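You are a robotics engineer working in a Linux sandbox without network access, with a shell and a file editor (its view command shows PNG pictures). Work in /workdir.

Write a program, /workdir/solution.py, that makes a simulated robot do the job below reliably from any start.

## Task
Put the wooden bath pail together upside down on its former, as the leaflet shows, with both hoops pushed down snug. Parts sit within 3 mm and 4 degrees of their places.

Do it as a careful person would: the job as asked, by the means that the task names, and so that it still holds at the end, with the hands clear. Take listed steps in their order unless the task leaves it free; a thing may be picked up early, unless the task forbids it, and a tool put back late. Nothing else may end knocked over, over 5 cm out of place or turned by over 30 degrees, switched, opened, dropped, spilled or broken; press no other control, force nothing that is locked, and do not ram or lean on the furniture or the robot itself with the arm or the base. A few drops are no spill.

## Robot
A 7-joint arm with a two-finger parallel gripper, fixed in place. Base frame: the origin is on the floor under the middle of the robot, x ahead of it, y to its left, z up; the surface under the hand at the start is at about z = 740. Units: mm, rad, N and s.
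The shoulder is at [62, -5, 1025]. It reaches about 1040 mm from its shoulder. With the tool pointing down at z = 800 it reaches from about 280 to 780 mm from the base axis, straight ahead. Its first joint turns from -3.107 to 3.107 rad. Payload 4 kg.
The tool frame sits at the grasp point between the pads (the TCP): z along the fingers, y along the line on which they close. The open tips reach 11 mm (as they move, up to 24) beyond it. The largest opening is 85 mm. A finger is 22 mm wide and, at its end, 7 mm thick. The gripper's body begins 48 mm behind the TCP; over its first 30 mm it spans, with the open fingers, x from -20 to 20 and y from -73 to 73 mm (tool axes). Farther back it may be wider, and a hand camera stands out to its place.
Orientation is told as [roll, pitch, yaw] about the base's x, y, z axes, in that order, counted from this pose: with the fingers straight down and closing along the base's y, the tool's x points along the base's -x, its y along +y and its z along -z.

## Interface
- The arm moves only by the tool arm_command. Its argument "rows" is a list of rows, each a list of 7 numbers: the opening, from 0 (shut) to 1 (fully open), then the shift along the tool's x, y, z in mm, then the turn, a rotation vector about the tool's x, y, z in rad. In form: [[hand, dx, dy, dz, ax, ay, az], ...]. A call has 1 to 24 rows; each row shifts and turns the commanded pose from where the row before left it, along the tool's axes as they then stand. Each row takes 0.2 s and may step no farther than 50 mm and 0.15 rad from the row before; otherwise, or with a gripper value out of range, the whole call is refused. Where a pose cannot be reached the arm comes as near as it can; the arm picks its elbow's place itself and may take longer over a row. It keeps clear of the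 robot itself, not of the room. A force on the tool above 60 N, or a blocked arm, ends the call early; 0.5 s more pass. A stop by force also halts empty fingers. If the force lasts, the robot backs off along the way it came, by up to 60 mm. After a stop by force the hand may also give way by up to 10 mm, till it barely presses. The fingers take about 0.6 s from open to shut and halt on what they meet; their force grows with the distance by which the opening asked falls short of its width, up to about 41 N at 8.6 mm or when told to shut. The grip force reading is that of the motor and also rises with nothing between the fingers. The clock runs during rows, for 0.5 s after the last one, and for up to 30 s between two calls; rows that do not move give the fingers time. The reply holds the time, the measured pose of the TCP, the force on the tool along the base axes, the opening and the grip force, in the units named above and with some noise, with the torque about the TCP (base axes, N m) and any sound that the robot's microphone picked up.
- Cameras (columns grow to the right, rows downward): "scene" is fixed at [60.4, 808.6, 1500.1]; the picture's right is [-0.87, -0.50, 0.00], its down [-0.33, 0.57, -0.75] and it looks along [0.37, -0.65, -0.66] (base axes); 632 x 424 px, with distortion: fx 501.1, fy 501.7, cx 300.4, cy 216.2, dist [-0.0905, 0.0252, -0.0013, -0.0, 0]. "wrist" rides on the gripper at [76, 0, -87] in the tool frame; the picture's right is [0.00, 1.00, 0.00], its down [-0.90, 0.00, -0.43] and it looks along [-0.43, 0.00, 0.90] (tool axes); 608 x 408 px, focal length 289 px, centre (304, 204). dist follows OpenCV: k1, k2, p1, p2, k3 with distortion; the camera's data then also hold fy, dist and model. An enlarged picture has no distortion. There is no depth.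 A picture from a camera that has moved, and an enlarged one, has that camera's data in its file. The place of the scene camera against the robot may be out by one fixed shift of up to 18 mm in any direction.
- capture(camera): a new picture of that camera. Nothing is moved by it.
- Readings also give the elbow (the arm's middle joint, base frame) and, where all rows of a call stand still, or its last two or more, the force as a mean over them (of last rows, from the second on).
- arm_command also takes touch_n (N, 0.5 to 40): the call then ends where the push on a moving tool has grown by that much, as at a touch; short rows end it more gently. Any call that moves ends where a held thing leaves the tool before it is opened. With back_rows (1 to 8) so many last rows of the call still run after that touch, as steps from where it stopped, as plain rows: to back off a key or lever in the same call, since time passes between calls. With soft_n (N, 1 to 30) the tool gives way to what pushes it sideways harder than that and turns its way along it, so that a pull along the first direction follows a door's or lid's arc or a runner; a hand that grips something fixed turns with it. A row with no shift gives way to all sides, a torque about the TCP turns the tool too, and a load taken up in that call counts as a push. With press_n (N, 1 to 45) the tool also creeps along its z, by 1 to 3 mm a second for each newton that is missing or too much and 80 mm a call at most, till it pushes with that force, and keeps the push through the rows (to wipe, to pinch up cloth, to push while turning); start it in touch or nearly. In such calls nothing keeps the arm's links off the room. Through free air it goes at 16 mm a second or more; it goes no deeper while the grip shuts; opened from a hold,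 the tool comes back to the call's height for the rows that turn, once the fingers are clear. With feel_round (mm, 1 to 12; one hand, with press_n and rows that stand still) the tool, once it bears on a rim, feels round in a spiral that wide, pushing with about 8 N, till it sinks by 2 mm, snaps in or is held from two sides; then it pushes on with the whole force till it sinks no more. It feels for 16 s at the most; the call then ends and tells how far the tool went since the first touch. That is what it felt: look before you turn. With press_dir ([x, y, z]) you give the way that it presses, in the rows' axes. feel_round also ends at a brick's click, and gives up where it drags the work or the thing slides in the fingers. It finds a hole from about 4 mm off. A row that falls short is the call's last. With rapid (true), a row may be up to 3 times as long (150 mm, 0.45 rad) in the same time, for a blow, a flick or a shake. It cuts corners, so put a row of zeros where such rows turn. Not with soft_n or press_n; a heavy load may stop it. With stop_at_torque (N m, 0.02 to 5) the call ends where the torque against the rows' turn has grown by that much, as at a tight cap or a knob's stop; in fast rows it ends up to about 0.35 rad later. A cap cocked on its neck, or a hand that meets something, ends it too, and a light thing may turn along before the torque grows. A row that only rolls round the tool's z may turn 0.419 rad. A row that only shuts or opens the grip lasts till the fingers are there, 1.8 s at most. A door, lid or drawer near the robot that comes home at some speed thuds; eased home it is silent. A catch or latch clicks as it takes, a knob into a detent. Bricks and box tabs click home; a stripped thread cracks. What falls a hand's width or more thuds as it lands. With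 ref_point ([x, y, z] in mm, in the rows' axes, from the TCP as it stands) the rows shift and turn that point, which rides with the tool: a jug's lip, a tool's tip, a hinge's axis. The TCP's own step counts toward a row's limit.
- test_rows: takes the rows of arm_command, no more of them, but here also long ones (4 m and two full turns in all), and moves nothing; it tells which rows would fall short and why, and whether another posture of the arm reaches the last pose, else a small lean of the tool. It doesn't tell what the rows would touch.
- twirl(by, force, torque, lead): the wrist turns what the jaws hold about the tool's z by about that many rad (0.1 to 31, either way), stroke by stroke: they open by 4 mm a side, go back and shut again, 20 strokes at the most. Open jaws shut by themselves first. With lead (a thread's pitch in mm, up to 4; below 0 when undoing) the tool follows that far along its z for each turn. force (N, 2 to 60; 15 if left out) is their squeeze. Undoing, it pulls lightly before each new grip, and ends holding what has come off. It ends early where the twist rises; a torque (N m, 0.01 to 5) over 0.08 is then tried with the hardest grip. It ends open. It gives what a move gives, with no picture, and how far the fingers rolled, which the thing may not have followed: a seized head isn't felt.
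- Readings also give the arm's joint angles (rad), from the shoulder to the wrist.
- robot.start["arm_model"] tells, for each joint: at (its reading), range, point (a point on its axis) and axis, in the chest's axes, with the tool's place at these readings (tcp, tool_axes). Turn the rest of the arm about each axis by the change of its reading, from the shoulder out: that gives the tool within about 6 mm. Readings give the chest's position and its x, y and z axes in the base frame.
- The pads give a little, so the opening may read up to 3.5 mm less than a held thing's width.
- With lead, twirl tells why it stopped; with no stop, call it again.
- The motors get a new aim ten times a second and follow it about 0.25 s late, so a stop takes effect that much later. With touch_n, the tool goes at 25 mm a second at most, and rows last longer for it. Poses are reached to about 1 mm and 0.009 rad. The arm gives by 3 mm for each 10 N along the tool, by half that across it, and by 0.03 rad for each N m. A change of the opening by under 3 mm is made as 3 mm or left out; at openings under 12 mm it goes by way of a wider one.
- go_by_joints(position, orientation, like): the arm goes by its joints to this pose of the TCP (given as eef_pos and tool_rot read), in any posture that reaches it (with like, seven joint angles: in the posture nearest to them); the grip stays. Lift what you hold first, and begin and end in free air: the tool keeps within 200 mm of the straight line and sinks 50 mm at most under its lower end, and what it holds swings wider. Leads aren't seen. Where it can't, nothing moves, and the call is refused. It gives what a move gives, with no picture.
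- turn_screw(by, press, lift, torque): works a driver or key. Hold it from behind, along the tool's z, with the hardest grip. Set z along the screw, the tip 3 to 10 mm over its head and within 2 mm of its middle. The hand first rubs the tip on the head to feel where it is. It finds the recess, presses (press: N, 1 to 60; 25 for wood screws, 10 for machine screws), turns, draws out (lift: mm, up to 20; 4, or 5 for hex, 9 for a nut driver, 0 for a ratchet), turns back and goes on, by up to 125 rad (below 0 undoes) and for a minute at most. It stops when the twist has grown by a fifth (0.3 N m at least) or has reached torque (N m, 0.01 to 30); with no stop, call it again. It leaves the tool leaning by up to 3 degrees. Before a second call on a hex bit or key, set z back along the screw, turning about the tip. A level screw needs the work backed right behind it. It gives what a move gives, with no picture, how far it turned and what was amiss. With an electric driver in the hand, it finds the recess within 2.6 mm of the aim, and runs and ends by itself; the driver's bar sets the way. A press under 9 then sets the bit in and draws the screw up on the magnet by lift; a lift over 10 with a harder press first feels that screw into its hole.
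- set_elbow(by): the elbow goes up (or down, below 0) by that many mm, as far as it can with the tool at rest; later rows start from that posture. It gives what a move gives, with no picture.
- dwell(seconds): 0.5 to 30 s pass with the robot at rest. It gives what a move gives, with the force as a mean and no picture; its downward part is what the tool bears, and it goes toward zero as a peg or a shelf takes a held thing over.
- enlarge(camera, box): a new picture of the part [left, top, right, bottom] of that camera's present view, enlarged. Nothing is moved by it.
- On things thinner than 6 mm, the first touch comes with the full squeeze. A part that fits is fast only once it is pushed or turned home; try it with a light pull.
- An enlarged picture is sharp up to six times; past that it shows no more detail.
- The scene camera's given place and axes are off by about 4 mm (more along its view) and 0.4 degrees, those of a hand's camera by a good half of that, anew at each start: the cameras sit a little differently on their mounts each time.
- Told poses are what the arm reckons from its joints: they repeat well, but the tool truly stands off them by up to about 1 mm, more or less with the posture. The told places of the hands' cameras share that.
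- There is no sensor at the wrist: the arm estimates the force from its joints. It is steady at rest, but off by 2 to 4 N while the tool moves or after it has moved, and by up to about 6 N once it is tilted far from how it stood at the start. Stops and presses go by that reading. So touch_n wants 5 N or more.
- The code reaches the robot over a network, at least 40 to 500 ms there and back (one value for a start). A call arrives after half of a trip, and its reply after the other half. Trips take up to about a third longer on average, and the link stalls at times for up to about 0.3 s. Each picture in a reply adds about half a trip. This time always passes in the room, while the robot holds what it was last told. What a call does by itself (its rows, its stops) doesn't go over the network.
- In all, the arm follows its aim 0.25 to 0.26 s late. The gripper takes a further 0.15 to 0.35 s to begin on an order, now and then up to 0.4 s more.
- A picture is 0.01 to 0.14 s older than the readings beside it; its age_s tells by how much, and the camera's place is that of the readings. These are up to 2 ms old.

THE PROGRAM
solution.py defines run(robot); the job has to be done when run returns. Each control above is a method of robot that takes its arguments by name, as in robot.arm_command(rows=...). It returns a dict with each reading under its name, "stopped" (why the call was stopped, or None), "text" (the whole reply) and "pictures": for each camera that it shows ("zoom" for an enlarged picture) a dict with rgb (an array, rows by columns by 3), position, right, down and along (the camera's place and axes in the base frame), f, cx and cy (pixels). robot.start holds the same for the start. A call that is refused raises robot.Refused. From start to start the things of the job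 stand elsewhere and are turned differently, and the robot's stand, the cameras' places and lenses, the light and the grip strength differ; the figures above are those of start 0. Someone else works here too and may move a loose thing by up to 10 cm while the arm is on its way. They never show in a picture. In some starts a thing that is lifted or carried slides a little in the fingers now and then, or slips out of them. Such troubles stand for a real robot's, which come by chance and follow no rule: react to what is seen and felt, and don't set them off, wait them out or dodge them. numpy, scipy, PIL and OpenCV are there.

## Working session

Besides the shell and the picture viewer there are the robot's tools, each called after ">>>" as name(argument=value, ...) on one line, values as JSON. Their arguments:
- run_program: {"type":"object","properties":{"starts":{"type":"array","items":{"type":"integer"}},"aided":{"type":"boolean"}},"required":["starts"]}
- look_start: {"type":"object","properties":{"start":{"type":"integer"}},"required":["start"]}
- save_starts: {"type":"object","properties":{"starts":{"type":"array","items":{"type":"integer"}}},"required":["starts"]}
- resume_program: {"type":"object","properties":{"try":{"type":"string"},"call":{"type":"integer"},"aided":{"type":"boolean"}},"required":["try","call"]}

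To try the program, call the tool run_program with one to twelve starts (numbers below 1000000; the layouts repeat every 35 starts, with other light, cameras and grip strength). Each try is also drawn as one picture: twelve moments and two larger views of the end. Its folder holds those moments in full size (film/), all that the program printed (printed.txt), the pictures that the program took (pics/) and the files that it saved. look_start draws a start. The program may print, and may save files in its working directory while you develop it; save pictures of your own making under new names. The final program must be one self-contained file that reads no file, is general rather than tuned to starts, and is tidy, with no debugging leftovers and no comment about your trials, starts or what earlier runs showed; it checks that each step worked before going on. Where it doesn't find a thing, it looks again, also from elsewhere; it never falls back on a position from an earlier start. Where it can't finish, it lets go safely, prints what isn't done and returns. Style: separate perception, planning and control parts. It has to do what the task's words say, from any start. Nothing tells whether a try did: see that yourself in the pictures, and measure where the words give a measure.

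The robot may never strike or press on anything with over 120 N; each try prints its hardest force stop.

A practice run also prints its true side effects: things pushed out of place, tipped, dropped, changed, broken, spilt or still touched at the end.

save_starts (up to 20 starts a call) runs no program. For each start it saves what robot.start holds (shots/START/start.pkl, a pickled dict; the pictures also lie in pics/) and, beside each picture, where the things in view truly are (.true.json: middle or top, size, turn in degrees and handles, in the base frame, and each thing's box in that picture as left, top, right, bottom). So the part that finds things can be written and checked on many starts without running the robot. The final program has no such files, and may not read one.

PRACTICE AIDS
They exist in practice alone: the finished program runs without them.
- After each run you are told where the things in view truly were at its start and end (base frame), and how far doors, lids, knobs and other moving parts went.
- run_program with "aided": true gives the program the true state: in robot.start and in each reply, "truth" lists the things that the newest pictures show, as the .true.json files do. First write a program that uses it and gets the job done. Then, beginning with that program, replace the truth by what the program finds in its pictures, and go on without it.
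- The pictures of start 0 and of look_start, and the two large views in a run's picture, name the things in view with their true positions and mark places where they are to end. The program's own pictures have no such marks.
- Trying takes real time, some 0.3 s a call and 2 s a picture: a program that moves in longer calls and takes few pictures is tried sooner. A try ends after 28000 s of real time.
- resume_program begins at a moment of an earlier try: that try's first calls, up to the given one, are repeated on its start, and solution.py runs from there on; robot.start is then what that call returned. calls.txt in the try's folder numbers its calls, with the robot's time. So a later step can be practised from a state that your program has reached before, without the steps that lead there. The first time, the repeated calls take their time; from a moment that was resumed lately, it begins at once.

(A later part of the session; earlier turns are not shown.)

```bash
cd /workdir && ls && cat src/f_plan.py
```

```text
build.sh
dev
montage.py
old
pics
runs
shots
solution.py
src
src_a
src_v1
src_v10
src_v2
src_v3
src_v4
src_v5
src_v6
src_v7
src_v8
src_v9
start0
trace.txt
v


# =============================================================================================
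# Planning: the grips and ways that there are for each part
# =============================================================================================

CRUISE = TABLE_Z + 145          # what hangs no lower than this passes over all the parts
WELL_INSIDE = 150.0             # what falls so far in from the boards' front stays on the table
BESIDE_FORMER = 135.0           # a stave nearer than this to the former's middle may be in the way


@dataclass(eq=False)
class Way:
    """Poses of the tool from free air to a goal, and the posture at the first of them."""
    poses: list
    cost: float = 0.0
    joints: np.ndarray = None
    felt: int = 2               # the first of the poses that are gone to by feel

    goal = property(lambda self: self.poses[-1])


@dataclass(eq=False)
class Grip:
    """A way to a thing, the jaws' opening on it and when they hold, and the thing's pose in the tool then."""
    way: Way
    opening: float
    width: float
    held: Pose
    leeway: float = 2.0
    closing: tuple = (0,)       # the openings asked for, one after another
    sink: float = 0.0           # how far the fingertips are pressed on the board


def clearance(body, poses, things):
    """The least distance of a body's points, at any of the poses, from the things and the table."""
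    points = np.vstack([pose.apply(body) for pose in poses])
    middle, reach = (points.min(0) + points.max(0)) / 2, np.linalg.norm(np.ptp(points, axis=0)) / 2
    near = [thing for thing in things if thing.distance(middle[None], reach + 25)[0] < reach + 25]
    return min([points[:, 2].min() - TABLE_Z] + [thing.distance(points).min() for thing in near])


def between(poses, step=12.0):
    """The poses, with more of them in the gaps."""
    return [poses[0]] + [a.towards(b, share) for a, b in zip(poses, poses[1:])
                         for share in np.linspace(0, 1, int(a.gap(b)[0] / step) + 2)[1:]]


def viewpoints(camera, target, distance, leans):
    """Poses of the empty hand from which the camera looks at the target, at these leans off the vertical."""
    eye = Pose.from_axes(0 * Z, camera.told.y, camera.sight).R
    sides = heading(deg(np.arange(0, 360, 30)))
    sights = [np.sin(lean) * side - np.cos(lean) * Z for lean in leans for side in (sides if lean else sides[:1])]
    tools = [camera.aimed(Pose.from_axes(target, down, sight).R @ eye.T, target, distance)
             for sight in sights for down in sides]
    return [tool for tool in tools if tool.z[2] < -0.8 and tool.p[2] > CRUISE]


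def lifting_ways(world, tool, held):
    """Ways, to be gone backwards, that take the load in from the table's edge while it is still low."""
    inward = max(world.front() + WELL_INSIDE - tool.apply(held.p)[0], 0)
    return [Way([tool.shifted(lift * Z + share * inward * (X + aside * Y)), tool.shifted(lift * Z)],
                lift / 5 + abs(aside) + 30 * (1 - share))
            for lift, aside, share in product((14, 25, 39, 55, 80, 110), (0, -0.4, 0.4, -0.8, 0.8), (1, 0.6, 0.35))]


class Relief:
    """How high the things stand within a radius of any place on the table."""
    STEP, CORNER, SIZE = 6.0, np.array([-100, -750]), np.array([200, 280])

    def __init__(self, things, radius):
        points = np.vstack([thing.pose.apply(thing.shape.skin) for thing in things])
        top = np.full(self.SIZE, TABLE_Z + 22)
        np.maximum.at(top, self.cells(points), points[:, 2])
        width = 2 * round(radius / self.STEP) + 1
        self.top = cv2.dilate(top, cv2.getStructuringElement(cv2.MORPH_ELLIPSE, (width, width)))

    def cells(self, points):
        index = np.round((points[..., :2] - self.CORNER) / self.STEP).astype(int)
        return tuple(np.moveaxis(np.clip(index, 0, self.SIZE - 1), -1, 0))

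    def under(self, points):
        return self.top[self.cells(points)]


def cheapest_curve(start, end, toll):
    """Places along the smooth curve from start to end for which toll(places) adds up to the least."""
    pulls = np.vstack([0 * X] + [length * heading(deg(np.arange(0, 360, 20))) for length in (80, 170, 280, 420)])
    t = np.linspace(0, 1, 61)[:, None]
    bends = 3 * t * (1 - t) * ((1 - t) * pulls[:, None, None] + t * pulls[:, None])
    curves = start + t * (end - start) + bends.reshape(-1, len(t), 3)
    return curves[np.argmin(np.sum(toll(curves) * np.linalg.norm(np.gradient(curves, axis=1), axis=2), 1))]


# The bottom is taken by its rim where that overhangs, and slid to the former's middle afterwards.

def bottom_grips(world, bottom):
    """Grips on the rim; slanted fingers tip the bottom up as they shut. It is best if they point to the former,
    as the hand need not turn then."""
    face, grips = bottom.pose.z, []
    radii = heading(deg(np.arange(0, 360, 10))) @ bottom.pose.R.T
    for inward, slant, swing, side in product(radii, (9, 16), (0, 25, -25), (1, -1)):
        way_in = rot(face * deg(swing)) @ inward
        flush = Pose.from_axes(bottom.pose.apply(5 * Z) - 60 * inward - 17 * way_in, side * face, way_in)
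        tool = flush.turned(np.cross(face, way_in) * deg(slant), bottom.pose.p + PEDESTAL_RADIUS * way_in)
        before = tool.shifted(-40 * way_in)
        cost = angle_between(inward, -world.off_centre(bottom)) / 2 + (slant - 9) / 3 + abs(swing) / 10
        opening = 4 * slant + 16
        grips.append(Grip(Way([before.shifted(95 * Z), before, tool], cost), opening, 10, flush.inv() @ bottom.pose,
                          4, (*range(opening - 14, 20, -14), 14, 0)))
    return grips


def bottom_ways(world, held):
    """Ways to lay the held bottom on the former, short of its middle by what the lower finger needs."""
    hand, ways = held.inv(), []
    short = max(100 - np.linalg.norm(hand.p[:2]), 0)
    for angle, more in product(deg(np.arange(0, 360, 10)), (0, 4)):
        turn = Pose(R=rot(Z * (angle - bearing(hand.p))))
        tool = Pose(world.on_former(short + more, angle, FORMER_TOP + 0.5).p) @ turn @ hand
        ways.append(Way([tool.shifted(25 * Z), tool.shifted(12 * Z), tool], more))
    return ways


def centring_ways(world, bottom):
    """Ways on which the two fingertips, 40 mm apart, push the bottom to the former's middle."""
    stop = np.sqrt(BOTTOM_RADIUS ** 2 - 20 ** 2) + PAD_HALF_WIDTH - 0.1
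    ways = []
    for aside, side in product(deg([0, -12, 12, -25, 25, -50, 50]), (1, -1)):
        place = world.on_former(stop, bearing(world.off_centre(bottom)) + aside, FORMER_TOP + 2 + tip_reach(40))
        tool = Pose.from_axes(place.p, side * place.y, -Z)
        before = tool.shifted(place.x * (world.radius(bottom) + 9))
        ways.append(Way([before.shifted(50 * Z), before, tool], 10 * abs(aside)))
    return ways


# A stave goes on the former held by its faces at the narrow end. One that lies is first
# taken by its edges and stood against a rail of the rack.

def face_grips(stave):
    """Grips on the narrow end, or on a long edge that is on top. A leaning stave may be taken with more
    upright fingers, which right it as they shut."""
    grips = []
    slanted = [(0, 12, 10), (18, -3, 7), (18, 8, 7), (35, 10, 4.5), (55, 17, 4.5), (70, 15.5, 8)]
    slanted += [(90, 15, depth) for depth in (25, 50, 75) if abs(stave.pose.y[2]) > 0.5]
    mirrored = [(-swing, -across, depth) for swing, across, depth in slanted]
    holds = [(0, 0, 10), (0, 0, 6.5), (0, 0, 5), *slanted, *mirrored]
    for (swing, across, depth), side in product(holds, (1, -1)):
        bend = rot(Z * across / 77)
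        tip = bend @ [76.25 + SLOPE * depth, 0, 50 - depth] - STAVE_RADIUS * X
        down = bend @ rot(OUT_OF_STAVE * deg(-swing)) @ -ALONG_STAVE
        hold = Pose.from_axes(tip - down * tip_reach(10), side * bend @ OUT_OF_STAVE, down)
        tool = stave.pose @ hold
        slant = np.arcsin(np.clip(tool.y[2], -0.25, 0.25))
        righting = tool.turned(unit(np.cross(Z, tool.y)) * slant, stave.pose.apply(tip))
        cost = abs(swing) / 12 + abs(across) / 6 + min(abs(10 - depth), 6) / 2
        for (tool, more), opening in product([(tool, 0)] + [(righting, 3)] * bool(abs(slant) > deg(3)), (30, 20)):
            poses = [tool.shifted(-62 * tool.z), tool.shifted(-22 * tool.z), tool]
            grips.append(Grip(Way(poses, cost + more + 0.15 * (30 - opening)), opening, 9.3, hold.inv()))
    return grips


def edge_grips(stave, floor, leans, spots=(6, 18, -6, 30, -18, 40, -30, -40)):
    """Grips across the stave at these spots along it, as deep as the floor allows, leaning towards its narrow end."""
    stave = stave.at(stave.pose.shifted(-Z * min(clearance(STAVE.skin, [stave.pose], floor), 0)))
    shares = np.linspace(0, 1, 101)
    ridges = [stave.pose.apply(STAVE_WALL.place(np.column_stack([np.ones(101), np.full(101, side), shares])))
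              for side in (0, 1)]
    up, along = stave.pose.R @ OUT_OF_STAVE, stave.pose.R @ ALONG_STAVE
    level = unit(np.cross(along, Z))
    rolls = (0,) if abs(stave.pose.y[2]) < 0.04 else (0, 0.5, 1)
    depths, grips = np.arange(-6, 10.1, 0.2), []
    for lean, spot, roll in product(leans, spots, rolls):
        across = unit((1 - roll) * stave.pose.y + roll * level * np.sign(level @ stave.pose.y))
        ends = [ridge[50 + spot] for ridge in ridges]
        width = abs((ends[1] - ends[0]) @ across)
        down = -np.cos(deg(lean)) * np.sign(up[2]) * up - np.sin(deg(lean)) * along
        tool = Pose.from_axes(np.mean(ends, 0), across, down - across * (down @ across))
        tips = tool.apply(list(product((-11, 0, 11), np.outer((-1, 1), width / 2 + np.array([0, 6, 12])).ravel(), [0])))
        sunk = tips + depths[:, None, None] * tool.z
        gaps = np.min([sunk[..., 2] - TABLE_Z] + [board.distance(sunk) for board in floor], (0, 2))
        tool = tool.shifted(tool.z * (depths[np.argmax(np.r_[gaps[1:], 0] < 0.2)] - tip_reach(width)))
        bite = min(np.minimum(tip_reach(width) - z, PAD_HALF_WIDTH - np.abs(x)).max()
                   for x, _, z in (tool.local(ridge).T for ridge in ridges))
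        cost = abs(lean - leans[0]) / 20 + abs(spot - 4) / 14 + 0.3 * roll + max(5 - bite, 0)
        for tool, (play, more) in product((tool, tool.turned(np.pi * tool.z)), ((11, 0), (6, 1))):
            if bite > 1.8 and tool.z[2] < -0.5:
                way = Way([tool.shifted(-70 * tool.z), tool.shifted(-25 * tool.z), tool], cost + more)
                grips.append(Grip(way, round(width + play), width, tool.inv() @ stave.pose, 0.9, (width - 4.5,), 0.8))
    return grips


def seating_way(world, kin, held, tuck):
    """From outside the next place in between the neighbours, and into the groove with the foot tucked in a little.
    A place at the front is come to close along the pail from the rack's side; or from the other side, where that
    saves passing by the table's edge and the arm reaches round the back."""
    place, middle = world.next_place(), world.one(FORMER).pose.p
    inside, angle = middle[0] - world.front(), bearing(place.x)
    if angle < deg(-110) and (inside > WELL_INSIDE + 15 or kin.beyond(middle) > -BESIDE_FORMER - 10):
        angle += 2 * np.pi
    widest = deg(np.interp(inside, (WELL_INSIDE - 40, WELL_INSIDE), (100, 127)))
    arc = np.clip(angle, -widest, widest) - angle
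    place = place.turned(place.y * tuck / 100, place.apply(50 * Z))
    steps = [(30, 25, arc), *((14, 25, turn) for turn in np.linspace(arc, 0, 8)), (8, 9, 0), (0.5, 8, 0), (0.6, 0, 0)]
    poses = [place.shifted(out * place.x + up * Z).turned(Z * turn, middle) @ held.inv() for out, up, turn in steps]
    lift = max(1.2 - clearance(hand_points(15), poses[-1:], world.all(BOTTOM)), 0.8)
    return Way(poses[:-1] + [poses[-1].shifted(lift * Z)], lift, felt=len(poses) - 3)


def standing_ways(rack, held):
    """Ways that stand the held stave on the rack with its hollow side against a tall rail."""
    ways = []
    for rail, side, x in product(TALL_RAILS, (1, -1), np.arange(-126, 127, 21)):
        place = rack.pose @ Pose((x, rail + side * 8.5, 50.8), rot(Z * side * np.pi / 2) @ rot(Y * deg(0.5)))
        steps = [(5, 50), (5, 40), (3, 15), (0, 14), (0, 0)]
        ways.append(Way([place.shifted(out * place.x + up * Z) @ held.inv() for out, up in steps],
                        abs(x) / 100 - rail / 60))
    return ways


def lowering_way(tool, cost=0.0):
    return Way([tool.shifted(45 * Z), tool.shifted(20 * Z), tool], cost)


def burden(stave, world):
    """How much loose staves and hoops stand against lifting this stave and taking it in from the table's edge."""
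    others = [thing for thing in world.loose() + world.all(*HOOP_SEATS) if thing is not stave]
    lifted = [stave.pose.shifted(Z * lift) for lift in (5, 12, 25, 50)]
    covered = [other for other in others if clearance(STAVE.skin, lifted, [other]) < -1]
    leaning = [other for other in others if other.shape is STAVE and overlap(stave, other) > -0.99
               and other.pose.z[2] < min(np.cos(deg(6)), stave.pose.z[2])]
    lane = [stave.pose.shifted(39 * Z + inward * X) for inward in range(30, 100, 10)]
    behind = stave.pose.p[0] < world.front() + 100 and clearance(STAVE.core, lane, others) < 4
    return 30 * len(covered) + 15 * len(leaning) * (stave.pose.z[2] > 0.5) + 5 * behind


def pressing_tools(stave, others):
    """Poses of the nearly shut fingers on the stave's upper face, edge or end that have room, each with its lean."""
    spots = (6.2, 0, 0), (-1, 25, 0), (-2.5, 0, 50), (-2, 0, 0), (-1, -25, 0), (6, 0, -50)
    up = stave.pose.R[2] * [1.7, 1, 1.3]
    spot = stave.pose.apply(spots[np.argmax(np.r_[up, -up])])
    for lean, way, side in product((0, 12, 24, 36), heading(deg(np.arange(0, 360, 30))), (1, -1)):
        tool = Pose.from_axes(spot, side * np.cross(Z, way), np.tan(deg(lean)) * way - Z)
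        tool = tool.shifted(tool.x * np.sign(tool.x @ way) * PAD_HALF_WIDTH * (lean > 0) - tool.z * tip_reach(12))
        if (lean or side > 0) and clearance(hand_points(12), [tool], others) > 2:
            yield tool, lean


def unease(stave, world, kin, others):
    """How bad this place is for a lying stave: with no room at its sides, astride a board's edge or far off the
    boards, out of reach, or close to the former or the table's edge."""
    boards, place = world.all(RACK, TRAY), stave.pose.p * [1, 1, 0] + TABLE_Z * Z
    sides = stave.pose.apply(list(product([0], (-34, 34), (-10, 20)))) * [1, 1, 0] + TABLE_Z * Z
    room = min(thing.distance(sides + 24 * Z, 14).min() for thing in others)
    astride = np.ptp(np.min([board.distance(sides + BOARD / 2 * Z, 10) for board in boards], 0))
    off_board = min(board.distance(place[None], 90)[0] for board in boards)
    hemmed = [(kin.beyond(place) + 30) / 12, (world.front() + 50 - place[0]) / 3, (170 - world.radius(stave)) / 6,
              4 - world.one(FORMER).distance(stave.pose.apply(STAVE.skin)).min()]
< truncated lines 283-320 >
...ps = held.local([(x, y, tip_reach(14)) for x in (-11, 11) for y in (-14, 14)])
    height = 100 + 1.3 - tips[:, 2].min()
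    tools = [world.on_former(0, angle, height) @ held.inv() for angle in deg(np.arange(0, 360, 10))]
    return [Way([tool.shifted(45 * Z), tool.shifted(12 * Z), tool]) for tool in tools]


def pushing_ways(world, hoop, angle, height):
    """Ways along the staves that push the hoop's upper edge down to this height, at about this bearing."""
    ways = []
    for aside, lean, side in product(deg(np.arange(-90, 91, 15)), (13, 18), (1, -1)):
        corner = world.on_former(PAIL_RADIUS + 1.2 - SLOPE * height, angle + aside, height)
        out, up = corner.x, corner.R @ ALONG_STAVE
        rise = max(hoop.pose.apply(hoop.shape.bounds[1][2] * Z + PAIL_RADIUS * hoop.pose.R.T @ out)[2] - corner.p[2], 0)
        tool = Pose.from_axes(corner.p, side * corner.y, -Z - out * np.tan(deg(lean)))
        tool = tool.shifted(tool.x * np.sign(tool.x @ out) * PAD_HALF_WIDTH - tool.z * tip_reach(0))
        steps = [(130 - height, 8), (rise + 14, 5), (rise + 5, 0), (0, 0)]
        poses = [tool.shifted(along * up + off * out) for along, off in steps]
        ways.append(Way(poses, 4 * abs(aside) + (lean - 13) / 5))
    return ways


# =============================================================================================
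# Planning: choosing among them
# =============================================================================================

class Planner:
    """Chooses ways that the arm can follow from its posture() and that keep clear of the things."""

    def __init__(self, kin, world, posture):
        self.kin, self.world, self.posture = kin, world, posture
        self.mishaps = []       # the goals of ways that went wrong; their like is tried last
        self.drags = []         # where staves have been dragged from, each with the slide that was tried

    def mishaps_at(self, point, within):
        return [pose for pose in self.mishaps if np.linalg.norm(pose.p - point) < within]

    def reachable(self, ways):
        """Those of the ways that the arm can follow, also from well above, the cheapest first."""
        if not ways:
            return []
        kin = self.kin
        for way in ways:
            way.poses[0] = kin.drawn_in(way.poses[0])
        track, good = kin.follow([[kin.raised(way.poses[0], -70 * Z[None], CRUISE + 110), *way.poses] for way in ways])
        for way, postures in zip(ways, track):
            way.joints = postures[1]
            strain = np.maximum(np.abs(postures[:, 4]).max() - 1.3, 0) + 3 * np.maximum(0.5 - postures[:, 3].min(), 0)
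            repeats = sum(way.goal.gap(pose)[1] < deg(7) for pose in self.mishaps_at(way.goal.p, 20))
            way.cost += 0.1 * turning_time(self.posture(), way.joints) + strain + 2 * repeats
        return sorted([way for way, ok in zip(ways, good) if ok], key=lambda way: way.cost)

    def first_free(self, ways, body, things, leeway):
        """The best of the ways along which the body keeps clear of the things, or None."""
        return next((way for way in self.reachable(ways) if clearance(body, [way.goal], things) > leeway
                     and clearance(body, between(way.poses), things) > leeway), None)

    def free_grips(self, grips, things):
        """Yields the grips that the arm reaches and the hand has room for, the best first."""
        by_way = {grip.way: grip for grip in grips}
        for way in self.reachable(list(by_way)):
            grip = by_way[way]
            hand = hand_points(grip.opening)
            if clearance(hand, [way.goal], things) > grip.leeway:
                above = self.kin.raised(way.poses[0], hand, CRUISE)
                if clearance(hand, between([above, *way.poses]), things) > grip.leeway:
                    yield grip

    def transit(self, start, way, body):
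        """Poses from above the start to above the way's first pose, and the posture there."""
        kin = self.kin
        up, over = (kin.raised(pose, body, CRUISE) for pose in (start, way.poses[0]))
        ends, _ = kin.solve([up, over], [self.posture(), way.joints])
        for floor in CRUISE + np.array([0, 60, 130]):
            poses = kin.swing(up, over, *ends, body[::6], floor)
            if clearance(body[::6], poses[2:-2:2], self.world.bounds()) > 8:
                break
        return [up, *poses[1:], over], ends[1]

    def lifting(self, tool, held, body):
        """The best of the lifting ways, or None. It rather passes close by the neighbours than high above them."""
        ways = {self.first_free(lifting_ways(self.world, tool, held), body, self.world.obstacles(), leeway): more
                for leeway, more in ((6, 0), (-0.5, 6))}
        return min(filter(None, ways), key=lambda way: way.cost + ways[way], default=None)

    def route(self, start, end, radius):
        """Places for a load of this radius from start to end, round what is tall and off the table's edge.
        With each, the share of the load's turn that is made by then; it turns where it has the most room."""
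        inside, relief = self.world.front() + WELL_INSIDE, Relief(self.world.obstacles(), radius)

        def toll(places):
            tall, outside = relief.under(places) - TABLE_Z - BOARD - RAIL_HEIGHT, inside - places[..., 0]
            tall, outside, far = np.maximum([tall, outside, self.kin.beyond(places)], 0)
            return 1 + tall / 10 + (outside / 40) ** 2 + far / 3

        places = cheapest_curve(start, end, toll)
        turned = np.cumsum(np.linalg.norm(np.diff(places, axis=0), axis=1) / toll(places[1:]) ** 2 + 1e-9)
        return places, np.r_[0, turned / turned[-1]]

    def carrying(self, start, way, body, load):
        """Poses from the start to the way's first pose on which the load stays low, so that it would not fall far;
        or None if the arm cannot follow them."""
        kin, end, joints, middle = self.kin, way.poses[0], self.posture(), load.pose.p
        skin = load.shape.skin @ (end @ load.pose).R.T
        places, share = self.route(start.apply(middle), end.apply(middle), np.hypot(*skin.T[:2]).max() + 18)
        places[1:-1, 2] = places[[0, -1], 2].min()
        sweep = kin.sweep(start, end, joints, way.joints, share)
        swung = [pose.turned(Z * (bearing(place - kin.shoulder) - bearing(pose.apply(middle) - kin.shoulder)))
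                 for pose, place in zip(sweep, places)]
        routed = [kin.drawn_in(pose.shifted(place - pose.apply(middle))) for pose, place in zip(swung, places)]
        for poses in (self.skimming(poses, body, middle) for poses in (routed, sweep)):
            _, reached = kin.solve(poses, joints + share[:, None] * (way.joints - joints))
            if reached.all() and clearance(body[::3], between(poses, 20), self.world.obstacles()) > 3:
                return poses
        return None

    def skimming(self, poses, body, middle):
        """The poses, raised as far as the body needs to pass over the things; its middle climbs and sinks gently."""
        points, heights = np.array([pose.apply(body) for pose in poses]), [pose.apply(middle)[2] for pose in poses]
        sunk = Relief(self.world.obstacles(), 12).under(points) + 15 - points[..., 2]
        gone = np.r_[0, np.cumsum([np.dot(a.gap(b), (1, 150)) for a, b in zip(poses, poses[1:])])]
        ramps = heights + np.maximum(sunk.max(1), 0) - 1.5 * np.maximum(np.abs(gone[:, None] - gone) - 15, 0)
        return [self.kin.drawn_in(pose.shifted(lift * Z)) for pose, lift in zip(poses, ramps.max(1) - heights)]

    def looks(self, tools, camera, body, count, steep):
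        """Ways to some of the tool poses, whose sights are well spread and about steep off the vertical."""
        if not tools:
            return []
        track, good = self.kin.follow([[tool] for tool in tools])
        sights, upright = np.array([tool.R @ camera.sight for tool in tools]), np.array([-tool.z[2] for tool in tools])
        joints, chosen, spread = self.posture(), [], np.full(len(tools), 1.5 * steep)
        while len(chosen) < count and good.any():
            merit = (12 * spread - 8 * np.maximum(angle_between(sights, -Z) - steep, 0) + 4 * upright
                     - 0.6 * turning_time(joints, track[:, 0]))
            best = np.argmax(np.where(good, merit, -np.inf))
            good[best] = False
            if clearance(body, [tools[best]], self.world.obstacles()) > 12 and not self.mishaps_at(tools[best].p, 20):
                joints, spread = track[best, 0], np.minimum(spread, angle_between(sights, sights[best]))
                chosen.append(Way([tools[best]], joints=joints))
        return chosen

    def seating(self, held, opening, others):
        """The way that puts the held stave at its place, or None. After a mishap the foot is tucked in otherwise."""
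        world = self.world
        tuck = (1.2, 2.4, 0)[len(self.mishaps_at(world.next_place().apply(60 * Z), 25)) % 3]
        way = seating_way(world, self.kin, held, tuck)
        seated = world.seated().values()
        strays = [thing for thing in others if thing.shape not in (FORMER, BOTTOM) and thing not in seated]
        by_edges = opening > MAX_OPENING / 2
        if by_edges or way.cost > 6 or clearance(held.apply(STAVE.skin), between(way.poses), strays) < 0:
            return None
        return self.first_free([way], hand_points(15), others, 0.5)

    def standing(self, held, opening, others, leeway=11):
        """The way that stands the held stave in the rack, or None."""
        ways = self.reachable(standing_ways(self.world.one(RACK), held))
        return next((way for way in ways if self.has_room(way, held, opening, others, leeway)), None)

    def laying(self, held, opening, others):
        """The way that lays the held stave on a board, turned so that it can be stood up from there, or None.
        A long edge that the fingers hold stays raised till they let go."""
        hold, hand = held.inv(), hand_points(round(opening - 10))
        flat = resting(STAVE, rot(Y * deg(95 if held.x[2] > 0 else -85)), TABLE_Z)
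        lying = resting(STAVE, rot(X * deg(-45) * round((flat @ hold).z[1])) @ flat.R, TABLE_Z + BOARD + 0.3)
        lift = max(TABLE_Z + BOARD + 0.5 - (lying @ hold).apply(hand)[:, 2].min(), 0)
        if lift > 18:
            return None
        lying, again = lying.shifted(lift * Z), edge_grips(Thing(STAVE, flat), [], (24,), (6,))[0].way
        loose = [thing for thing in others if thing.shape not in (RACK, TRAY)]
        spots = [board.pose.apply((x, y, 10)) for board in self.world.all(RACK, TRAY)
                 for x in np.arange(-90, 91, 30) for y in np.arange(-105, 106, 30)]
        ways = self.reachable([lowering_way(Pose(spot * [1, 1, 0], rot(Z * yaw)) @ lying @ hold,
                                            np.linalg.norm(spot - self.world.one(RACK).pose.p) / 100)
                               for spot in spots if min(thing.distance(spot[None], 60)[0] for thing in loose) > 42
                               for yaw in deg(np.arange(0, 360, 30))])
        before = {Way([way.goal @ held @ lying.inv() @ pose.shifted(BOARD * Z) for pose in again.poses], way.cost): way
                  for way in ways}
        return next((before[later] for later in self.reachable(list(before))
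                     if self.has_room(before[later], held, opening, others, 0.4)
                     and clearance(hand_points(MAX_OPENING), [later.goal.shifted(4 * Z)], others) > 3), None)

    def has_room(self, way, held, opening, others, leeway):
        """Whether the stave can be set down on this way, and the opened hand can back off."""
        hand, stave, raised = hand_points(opening), held.apply(STAVE.skin), self.kin.raised
        back = way.goal.shifted(-45 * way.goal.z)
        stave_path = [way.goal, way.poses[0], raised(way.poses[0], stave, CRUISE)]
        hand_path = [way.poses[0], way.goal, back, raised(back, hand, CRUISE)]
        boards = self.world.all(RACK, TRAY)
        return (clearance(stave, [way.goal], boards) > -0.5
                and clearance(stave, between(stave_path), [thing for thing in others if thing not in boards]) > 5
                and clearance(hand, [way.goal], others) > leeway
                and clearance(hand, between(hand_path, 25), others) > leeway)

    def setting_down(self, held, opening, may_seat):
        """The way that brings the held stave nearest to its place, or None. The hand makes do with less room
        than its grip was chosen for, as the stave may sit a little otherwise."""
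        plans = [self.seating] * may_seat + [partial(self.standing, leeway=4), self.laying]
        return next(filter(None, (plan(held, opening, self.world.obstacles()) for plan in plans)), None)

    def rank(self, stave):
        """Lower for a stave that is better moved first: one beside the former, or one that is free and near."""
        world, radius = self.world, self.world.radius(stave)
        return (burden(stave, world) + len(self.mishaps_at(stave.pose.p, 75)) + radius / 300 - stave.pose.z[2]
                - 12 * (radius < BESIDE_FORMER))

    def next_stave(self):
        """Which stave to move next, and the grip for it or else the way to drag it; or None."""
        world = self.world
        floor = world.all(RACK, TRAY, BOTTOM)
        means = [(0, face_grips, self.seating),
                 (8, lambda stave: edge_grips(stave, floor, (24, 36, 17, 50, 66, 0)), self.standing),
                 (10, face_grips, self.standing),
                 (12, lambda stave: edge_grips(stave, floor, (0, -10, -20, 24, -32, -45)), self.laying),
                 (14, face_grips, self.laying)]
        ranks = {stave: self.rank(stave) for stave in world.loose()}
        astray = [stave for stave in ranks if stave.pose.z[2] < 0.95 or world.radius(stave) < BESIDE_FORMER]
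        options = [*product(ranks, means[:1]), *product(astray, means[1:])]
        for stave, (_, grips, plan) in sorted(options, key=lambda option: ranks[option[0]] + option[1][0]):
            others = world.obstacles(stave)
            for grip in islice(self.free_grips(grips(stave), others), 24):
                if plan(grip.held, grip.opening, others):
                    return stave, grip
        lying = [stave for stave in astray if abs(stave.pose.z[2]) < 0.8]
        return self.dragging(lying) or self.dragging(astray or ranks)

    def dragging(self, staves):
        """Which of the staves to drag, and the way for that; or None."""
        drags = {}
        for stave in staves:
            tried = [slide for place, slide in self.drags if np.linalg.norm(place - stave.pose.p) < 15]
            drags.update(dict.fromkeys(dragging_ways(self.world, stave, self.kin, tried), stave))
        return next(((drags[way], way) for way in self.reachable(list(drags))
                     if clearance(hand_points(12), between(way.poses), self.world.obstacles(drags[way])) > 2), None)
```

```bash
cd /workdir && cat src/g_arm.py
```

```text
# =============================================================================================
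# Control
# =============================================================================================

ROW_TIME, ROWS_PER_CALL = 0.2, 24
FAST, CARRY, STEADY, SLOW = 240.0, 180.0, 110.0, 35.0     # mm/s


class Arm:
    """Moves the tool by poses in the base frame and keeps track of the commanded pose."""

    def __init__(self, robot):
        self.robot = robot
        self.reading = robot.start
        self.kin = Kinematics(robot.start)
        self.aim = self.pose
        self.opening = float(min(self.width, MAX_OPENING))

    @property
    def pose(self):
        turn = Rotation.from_euler("xyz", self.reading["tool_rot"]).as_matrix()
        return Pose(self.reading["eef_pos"], turn @ TOOL_DOWN)

    width = property(lambda self: self.reading["grip_width"])
    force = property(lambda self: np.array(self.reading["contact_force"]))
    joints = property(lambda self: np.array(self.reading["joint angles"]))

    def send(self, poses, **options):
        """Runs one row to each pose. Returns why the motion stopped early, or None."""
        for first in range(0, len(poses), ROWS_PER_CALL):
            rows, aim = [], self.aim
            for pose in poses[first:first + ROWS_PER_CALL]:
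                step = aim.inv() @ pose
                rows.append([self.opening / MAX_OPENING, *map(float, step.p), *map(float, rotvec(step.R))])
                aim = pose
            try:
                self.reading = self.robot.arm_command(rows=rows, **options)
            except self.robot.Refused as refusal:
                return f"refused: {refusal}"
            stopped = self.reading["stopped"]
            distance, angle = aim.gap(self.pose)
            if not stopped and (distance > 12 or angle > 0.08):
                stopped = "fell short"
            self.aim = self.pose if stopped else aim
            if stopped:
                return stopped
        return None

    def move(self, *legs, **options):
        """Runs legs one after another; each is a speed followed by the poses to go through."""
        rows, start = [], self.aim
        for speed, *targets in legs:
            poses = [start, *targets]
            gaps = np.array([a.gap(b) for a, b in zip(poses, targets)])
            lengths = np.max(gaps / [ROW_TIME * speed, min(0.14, speed / 800)], 1) + 1e-6
            marks = np.r_[0, np.cumsum(lengths)]
            for mark in np.linspace(0, marks[-1], int(np.ceil(marks[-1])) + 1)[1:]:
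                k = min(np.searchsorted(marks, mark), len(targets)) - 1
                rows.append(poses[k].towards(poses[k + 1], (mark - marks[k]) / lengths[k]))
            start = poses[-1]
        return self.send(rows, **options)

    def settle(self):
        """At rest in free air: draws the aim towards the measured pose, as the rows' small errors add up."""
        self.aim = self.aim.towards(self.pose, 0.6)

    def grip(self, opening, wait=4):
        """Sets the jaws' opening and gives them time."""
        self.opening = float(np.clip(opening, 0, MAX_OPENING))
        if self.send([self.aim] * wait):
            self.send([self.aim] * wait)

    def raise_elbow(self):
        """Brings the elbow back on top when it has wandered to one side."""
        if abs(self.joints[2]) > 0.7:
            with suppress(self.robot.Refused):
                self.reading = self.robot.set_elbow(by=150)
                self.aim = self.pose

    def untwist(self):
        """Goes by the joints to the usual posture, if the shoulder is turned away from the tool."""
        for reach in (370, 450, 320):
            if abs(wrap(self.joints[0] - bearing(self.aim.p))) > 1.3:
                target = Pose(reach * unit(self.aim.p * [1, 1, 0]) + (TABLE_Z + 380) * Z, TOOL_DOWN)
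                self.go_by_joints(target, self.kin.follow([[target]])[0][0, 0])

    def go_by_joints(self, target, joints):
        orientation = Rotation.from_matrix(target.R @ TOOL_DOWN.T).as_euler("xyz")
        try:
            self.reading = self.robot.go_by_joints(
                position=target.p.tolist(), orientation=orientation.tolist(), like=joints.tolist())
        except self.robot.Refused:
            return "refused"
        self.aim = self.pose if self.reading["stopped"] else target
        return self.reading["stopped"]


class Setback(Exception):
    """A step did not go as it should."""


@dataclass
class Load:
    """A held thing: its pose in the tool's frame, the grip that took it and from where, and what the jaws read."""
    thing: Thing
    grip: Grip
    origin: Pose
    width: float
    setbacks: int = 0


class Hand:
    """Travels clear of things, takes hold and lets go, and takes pictures with the wrist camera."""

    def __init__(self, robot, world):
        self.robot, self.world, self.arm = robot, world, Arm(robot)
        self.planner = Planner(self.arm.kin, world, lambda: self.arm.joints)
        self.camera = Camera(robot.start["pictures"]["wrist"], self.arm.pose)
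        self.load = None
        self.goal = self.arm.pose       # of the way that was last taken

    @property
    def body(self):
        """Points all over the hand and its load, in the tool's frame."""
        if self.load is None:
            return hand_points(round(self.arm.opening))
        thing = self.load.thing
        return np.vstack([hand_points(round(self.load.width)), thing.pose.apply(thing.shape.skin)])

    @property
    def held(self):
        """The load where it is now."""
        return self.load.thing.at(self.arm.pose @ self.load.thing.pose)

    def raised(self, tool):
        return self.arm.kin.raised(tool, self.body, CRUISE)

    def check(self, stopped):
        """Raises a setback if the load is gone or the motion stopped early."""
        load = self.load
        if load and (self.arm.width < max(load.width - 2.5, 0.4 * load.width) or "left the tool" in (stopped or "")):
            self.load = None
            raise Setback(f"the {load.thing.shape.name} slipped out of the fingers")
        if stopped:
            raise Setback(stopped)

    def move(self, *legs, **options):
        self.check(self.arm.move(*legs, **options))

    def ease_to(self, goal, touch=13):
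        """Goes slowly to the goal or to a touch. The force reading can jump as the arm sets off, so only
        a second stop counts."""
        for _ in range(2):
            stopped = self.arm.move((SLOW, goal), (SLOW, goal), touch_n=touch)
            self.check(stopped if stopped and "force" not in stopped else None)
            if not stopped or self.arm.pose.gap(goal)[0] < 1:
                break

    def travel(self, way):
        """Goes over the things to the way's first pose, and comes to rest there. A load is kept low."""
        arm, body, first = self.arm, self.body, way.poses[0]
        self.goal = way.goal
        if arm.aim.apply(body)[:, 2].min() > CRUISE - 10:
            arm.raise_elbow()
        high, joints = self.planner.transit(arm.aim, way, body)
        low = self.load and self.planner.carrying(arm.aim, way, body, self.load.thing)
        up, *swing, over = low or high
        speed = CARRY if self.load else FAST
        stopped = arm.move((speed, up), (speed, *swing), (speed, over), (speed, first), (speed, first))
        if stopped == "fell short" and (low or arm.pose.apply(body)[:, 2].min() > CRUISE - 10):
            stopped = (arm.move((speed, self.raised(arm.aim).shifted(60 * Z)))
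                       or arm.go_by_joints(high[-1].shifted(60 * Z), joints)
                       or arm.move((speed, first), (speed, first)))
        self.check(stopped)
        arm.settle()

    def descend(self, way, early=3.5):
        """Goes from the way's first pose to its goal, at last by feel. It may land so much early."""
        free = way.poses[1:way.felt]
        self.move((STEADY, *free), (STEADY, free[-1]))
        self.arm.settle()
        for pose in way.poses[way.felt:]:
            self.ease_to(pose)
            off = self.arm.pose.p - pose.p
            if np.hypot(*off[:2]) > 3 or abs(off[2]) > early:
                raise Setback("something is in the way")

    def picture(self, points):
        """A view from where the hand is, enlarged to the points."""
        box = self.camera.box_around(points, self.arm.pose)
        if box[2] - box[0] < 0.9 * self.camera.size[0]:
            picture = self.robot.enlarge(camera="wrist", box=box)["pictures"]["zoom"]
        else:
            picture = self.robot.capture(camera="wrist")["pictures"]["wrist"]
        return View(picture, self.camera, self.arm.width)

    def look(self, target, radius, distance, count, steep=deg(28), leans=(0, 0.5, 1, 1.45)):
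        """Views of the surroundings of the target from several sides. A load is not tilted for them."""
        target, views = np.array(target, float), []
        ring = np.vstack([target + radius * heading(deg(np.arange(0, 360, 30))) + up * Z for up in (-35, 35)])
        if not self.load:
            self.arm.opening = MAX_OPENING
        for away in distance + np.array([0, 45, 90, 180]):
            if self.load:
                tools = [self.raised(self.camera.aimed(rot(Z * yaw) @ self.arm.aim.R, target, away))
                         for yaw in deg(np.arange(-40, 41, 20))]
            else:
                tools = viewpoints(self.camera, target, away, steep * np.array(leans))
            for way in self.planner.looks(tools, self.camera, self.body, count - len(views), steep):
                self.travel(way)
                views.append(self.picture(ring))
                views[-1].load = [self.held] if self.load else []
            if len(views) == count:
                break
        if not views:
            raise Setback("there is no place to look from")
        return views

    def take(self, thing, grip, shift):
        """Goes in from the way's first pose, corrected by shift, and grips and lifts the thing."""
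        first, before, goal = [shift @ pose for pose in grip.way.poses]
        self.descend(Way([first, before, goal.shifted(-grip.sink * Z)]))
        held = grip.held.shifted(-goal.local(self.arm.pose.p) * [1, 0, 1])
        for opening in grip.closing:
            self.arm.grip(opening)
        if not max(grip.width - 3.5, 1.2) < self.arm.width < grip.width + 2.5:
            self.release(grip.opening, before)
            raise Setback(f"the jaws missed the {thing.shape.name}")
        self.world.forget(thing)
        self.load = Load(thing.at(held), grip, shift @ thing.pose, self.arm.width)
        self.lift(goal)

    def lift(self, tool):
        """Lifts the load off from this pose. A stave or hoop is taken in from the table's edge."""
        clear, load = tool.shifted(14 * Z), self.load.thing
        if load.shape is BOTTOM:
            return self.move((SLOW, clear))
        way = self.planner.lifting(tool, load.pose, self.body)
        inside, low = way.poses if way else (clear, clear)
        self.move((SLOW, clear), (STEADY, low), (STEADY, low), (STEADY, inside))

    def release(self, opening, *back):
        """Opens the jaws, backs off through the poses and rises."""
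        self.load = None
        self.arm.grip(opening)
        self.move((2 * SLOW, *back), (STEADY, self.raised(back[-1])))

    def put_back(self):
        """Lowers the load to where it was taken, as far as it goes, and lets go of it."""
        load = self.load
        goal = load.origin.shifted(Z) @ load.thing.pose.inv()
        way = lowering_way(goal)
        way.joints = load.grip.way.joints
        self.travel(way)
        self.ease_to(goal)
        self.world.put(self.held)
        first, before = [self.arm.aim @ load.grip.way.goal.inv() @ pose for pose in load.grip.way.poses[:2]]
        self.release(load.grip.opening, before, first)
```

```bash
cd /workdir && sed -n 280,325p src/f_plan.py
```

```text
    wall, grips = hoop.shape.solids[0], []
    for angle, slant, swing, side in product(deg(np.arange(0, 360, 15)), (5, 0, -5), (0, 10, -10, 20, -20), (1, -1)):
        out = heading(angle)
        tip = out * (wall.outer[0] + wall.inner[0]) / 2 + Z * (2.5 + 11 * abs(np.sin(deg(swing))))
        down = rot(out * deg(swing)) @ (out * SLOPE - Z)
        hold = Pose.from_axes(tip - down * tip_reach(3), side * out, down)
        tool = hoop.pose @ hold.turned(np.cross(Z, out) * deg(5 - slant), tip + 5 * Z)
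        for opening, cost in ((22, 0), (14, 1.5)):
            way = Way([tool.shifted(-85 * tool.z), tool.shifted(-26 * tool.z), tool],
                      cost + (5 - slant) / 4 + abs(swing) / 8)
            grips.append(Grip(way, opening, 3.5, hold.inv(), 1.2))
    return grips


def hoop_ways(world, held):
    """Ways that bring the held hoop level round the staves' ends, with the fingertips just above them."""
    tips = held.local([(x, y, tip_reach(14)) for x in (-11, 11) for y in (-14, 14)])
    height = 100 + 1.3 - tips[:, 2].min()
    tools = [world.on_former(0, angle, height) @ held.inv() for angle in deg(np.arange(0, 360, 10))]
    return [Way([tool.shifted(45 * Z), tool.shifted(12 * Z), tool]) for tool in tools]


def pushing_ways(world, hoop, angle, height):
    """Ways along the staves that push the hoop's upper edge down to this height, at about this bearing."""
    ways = []
    for aside, lean, side in product(deg(np.arange(-90, 91, 15)), (13, 18), (1, -1)):
        corner = world.on_former(PAIL_RADIUS + 1.2 - SLOPE * height, angle + aside, height)
        out, up = corner.x, corner.R @ ALONG_STAVE
        rise = max(hoop.pose.apply(hoop.shape.bounds[1][2] * Z + PAIL_RADIUS * hoop.pose.R.T @ out)[2] - corner.p[2], 0)
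        tool = Pose.from_axes(corner.p, side * corner.y, -Z - out * np.tan(deg(lean)))
        tool = tool.shifted(tool.x * np.sign(tool.x @ out) * PAD_HALF_WIDTH - tool.z * tip_reach(0))
        steps = [(130 - height, 8), (rise + 14, 5), (rise + 5, 0), (0, 0)]
        poses = [tool.shifted(along * up + off * out) for along, off in steps]
        ways.append(Way(poses, 4 * abs(aside) + (lean - 13) / 5))
    return ways


# =============================================================================================
# Planning: choosing among them
# =============================================================================================

class Planner:
    """Chooses ways that the arm can follow from its posture() and that keep clear of the things."""

    def __init__(self, kin, world, posture):
        self.kin, self.world, self.posture = kin, world, posture
```

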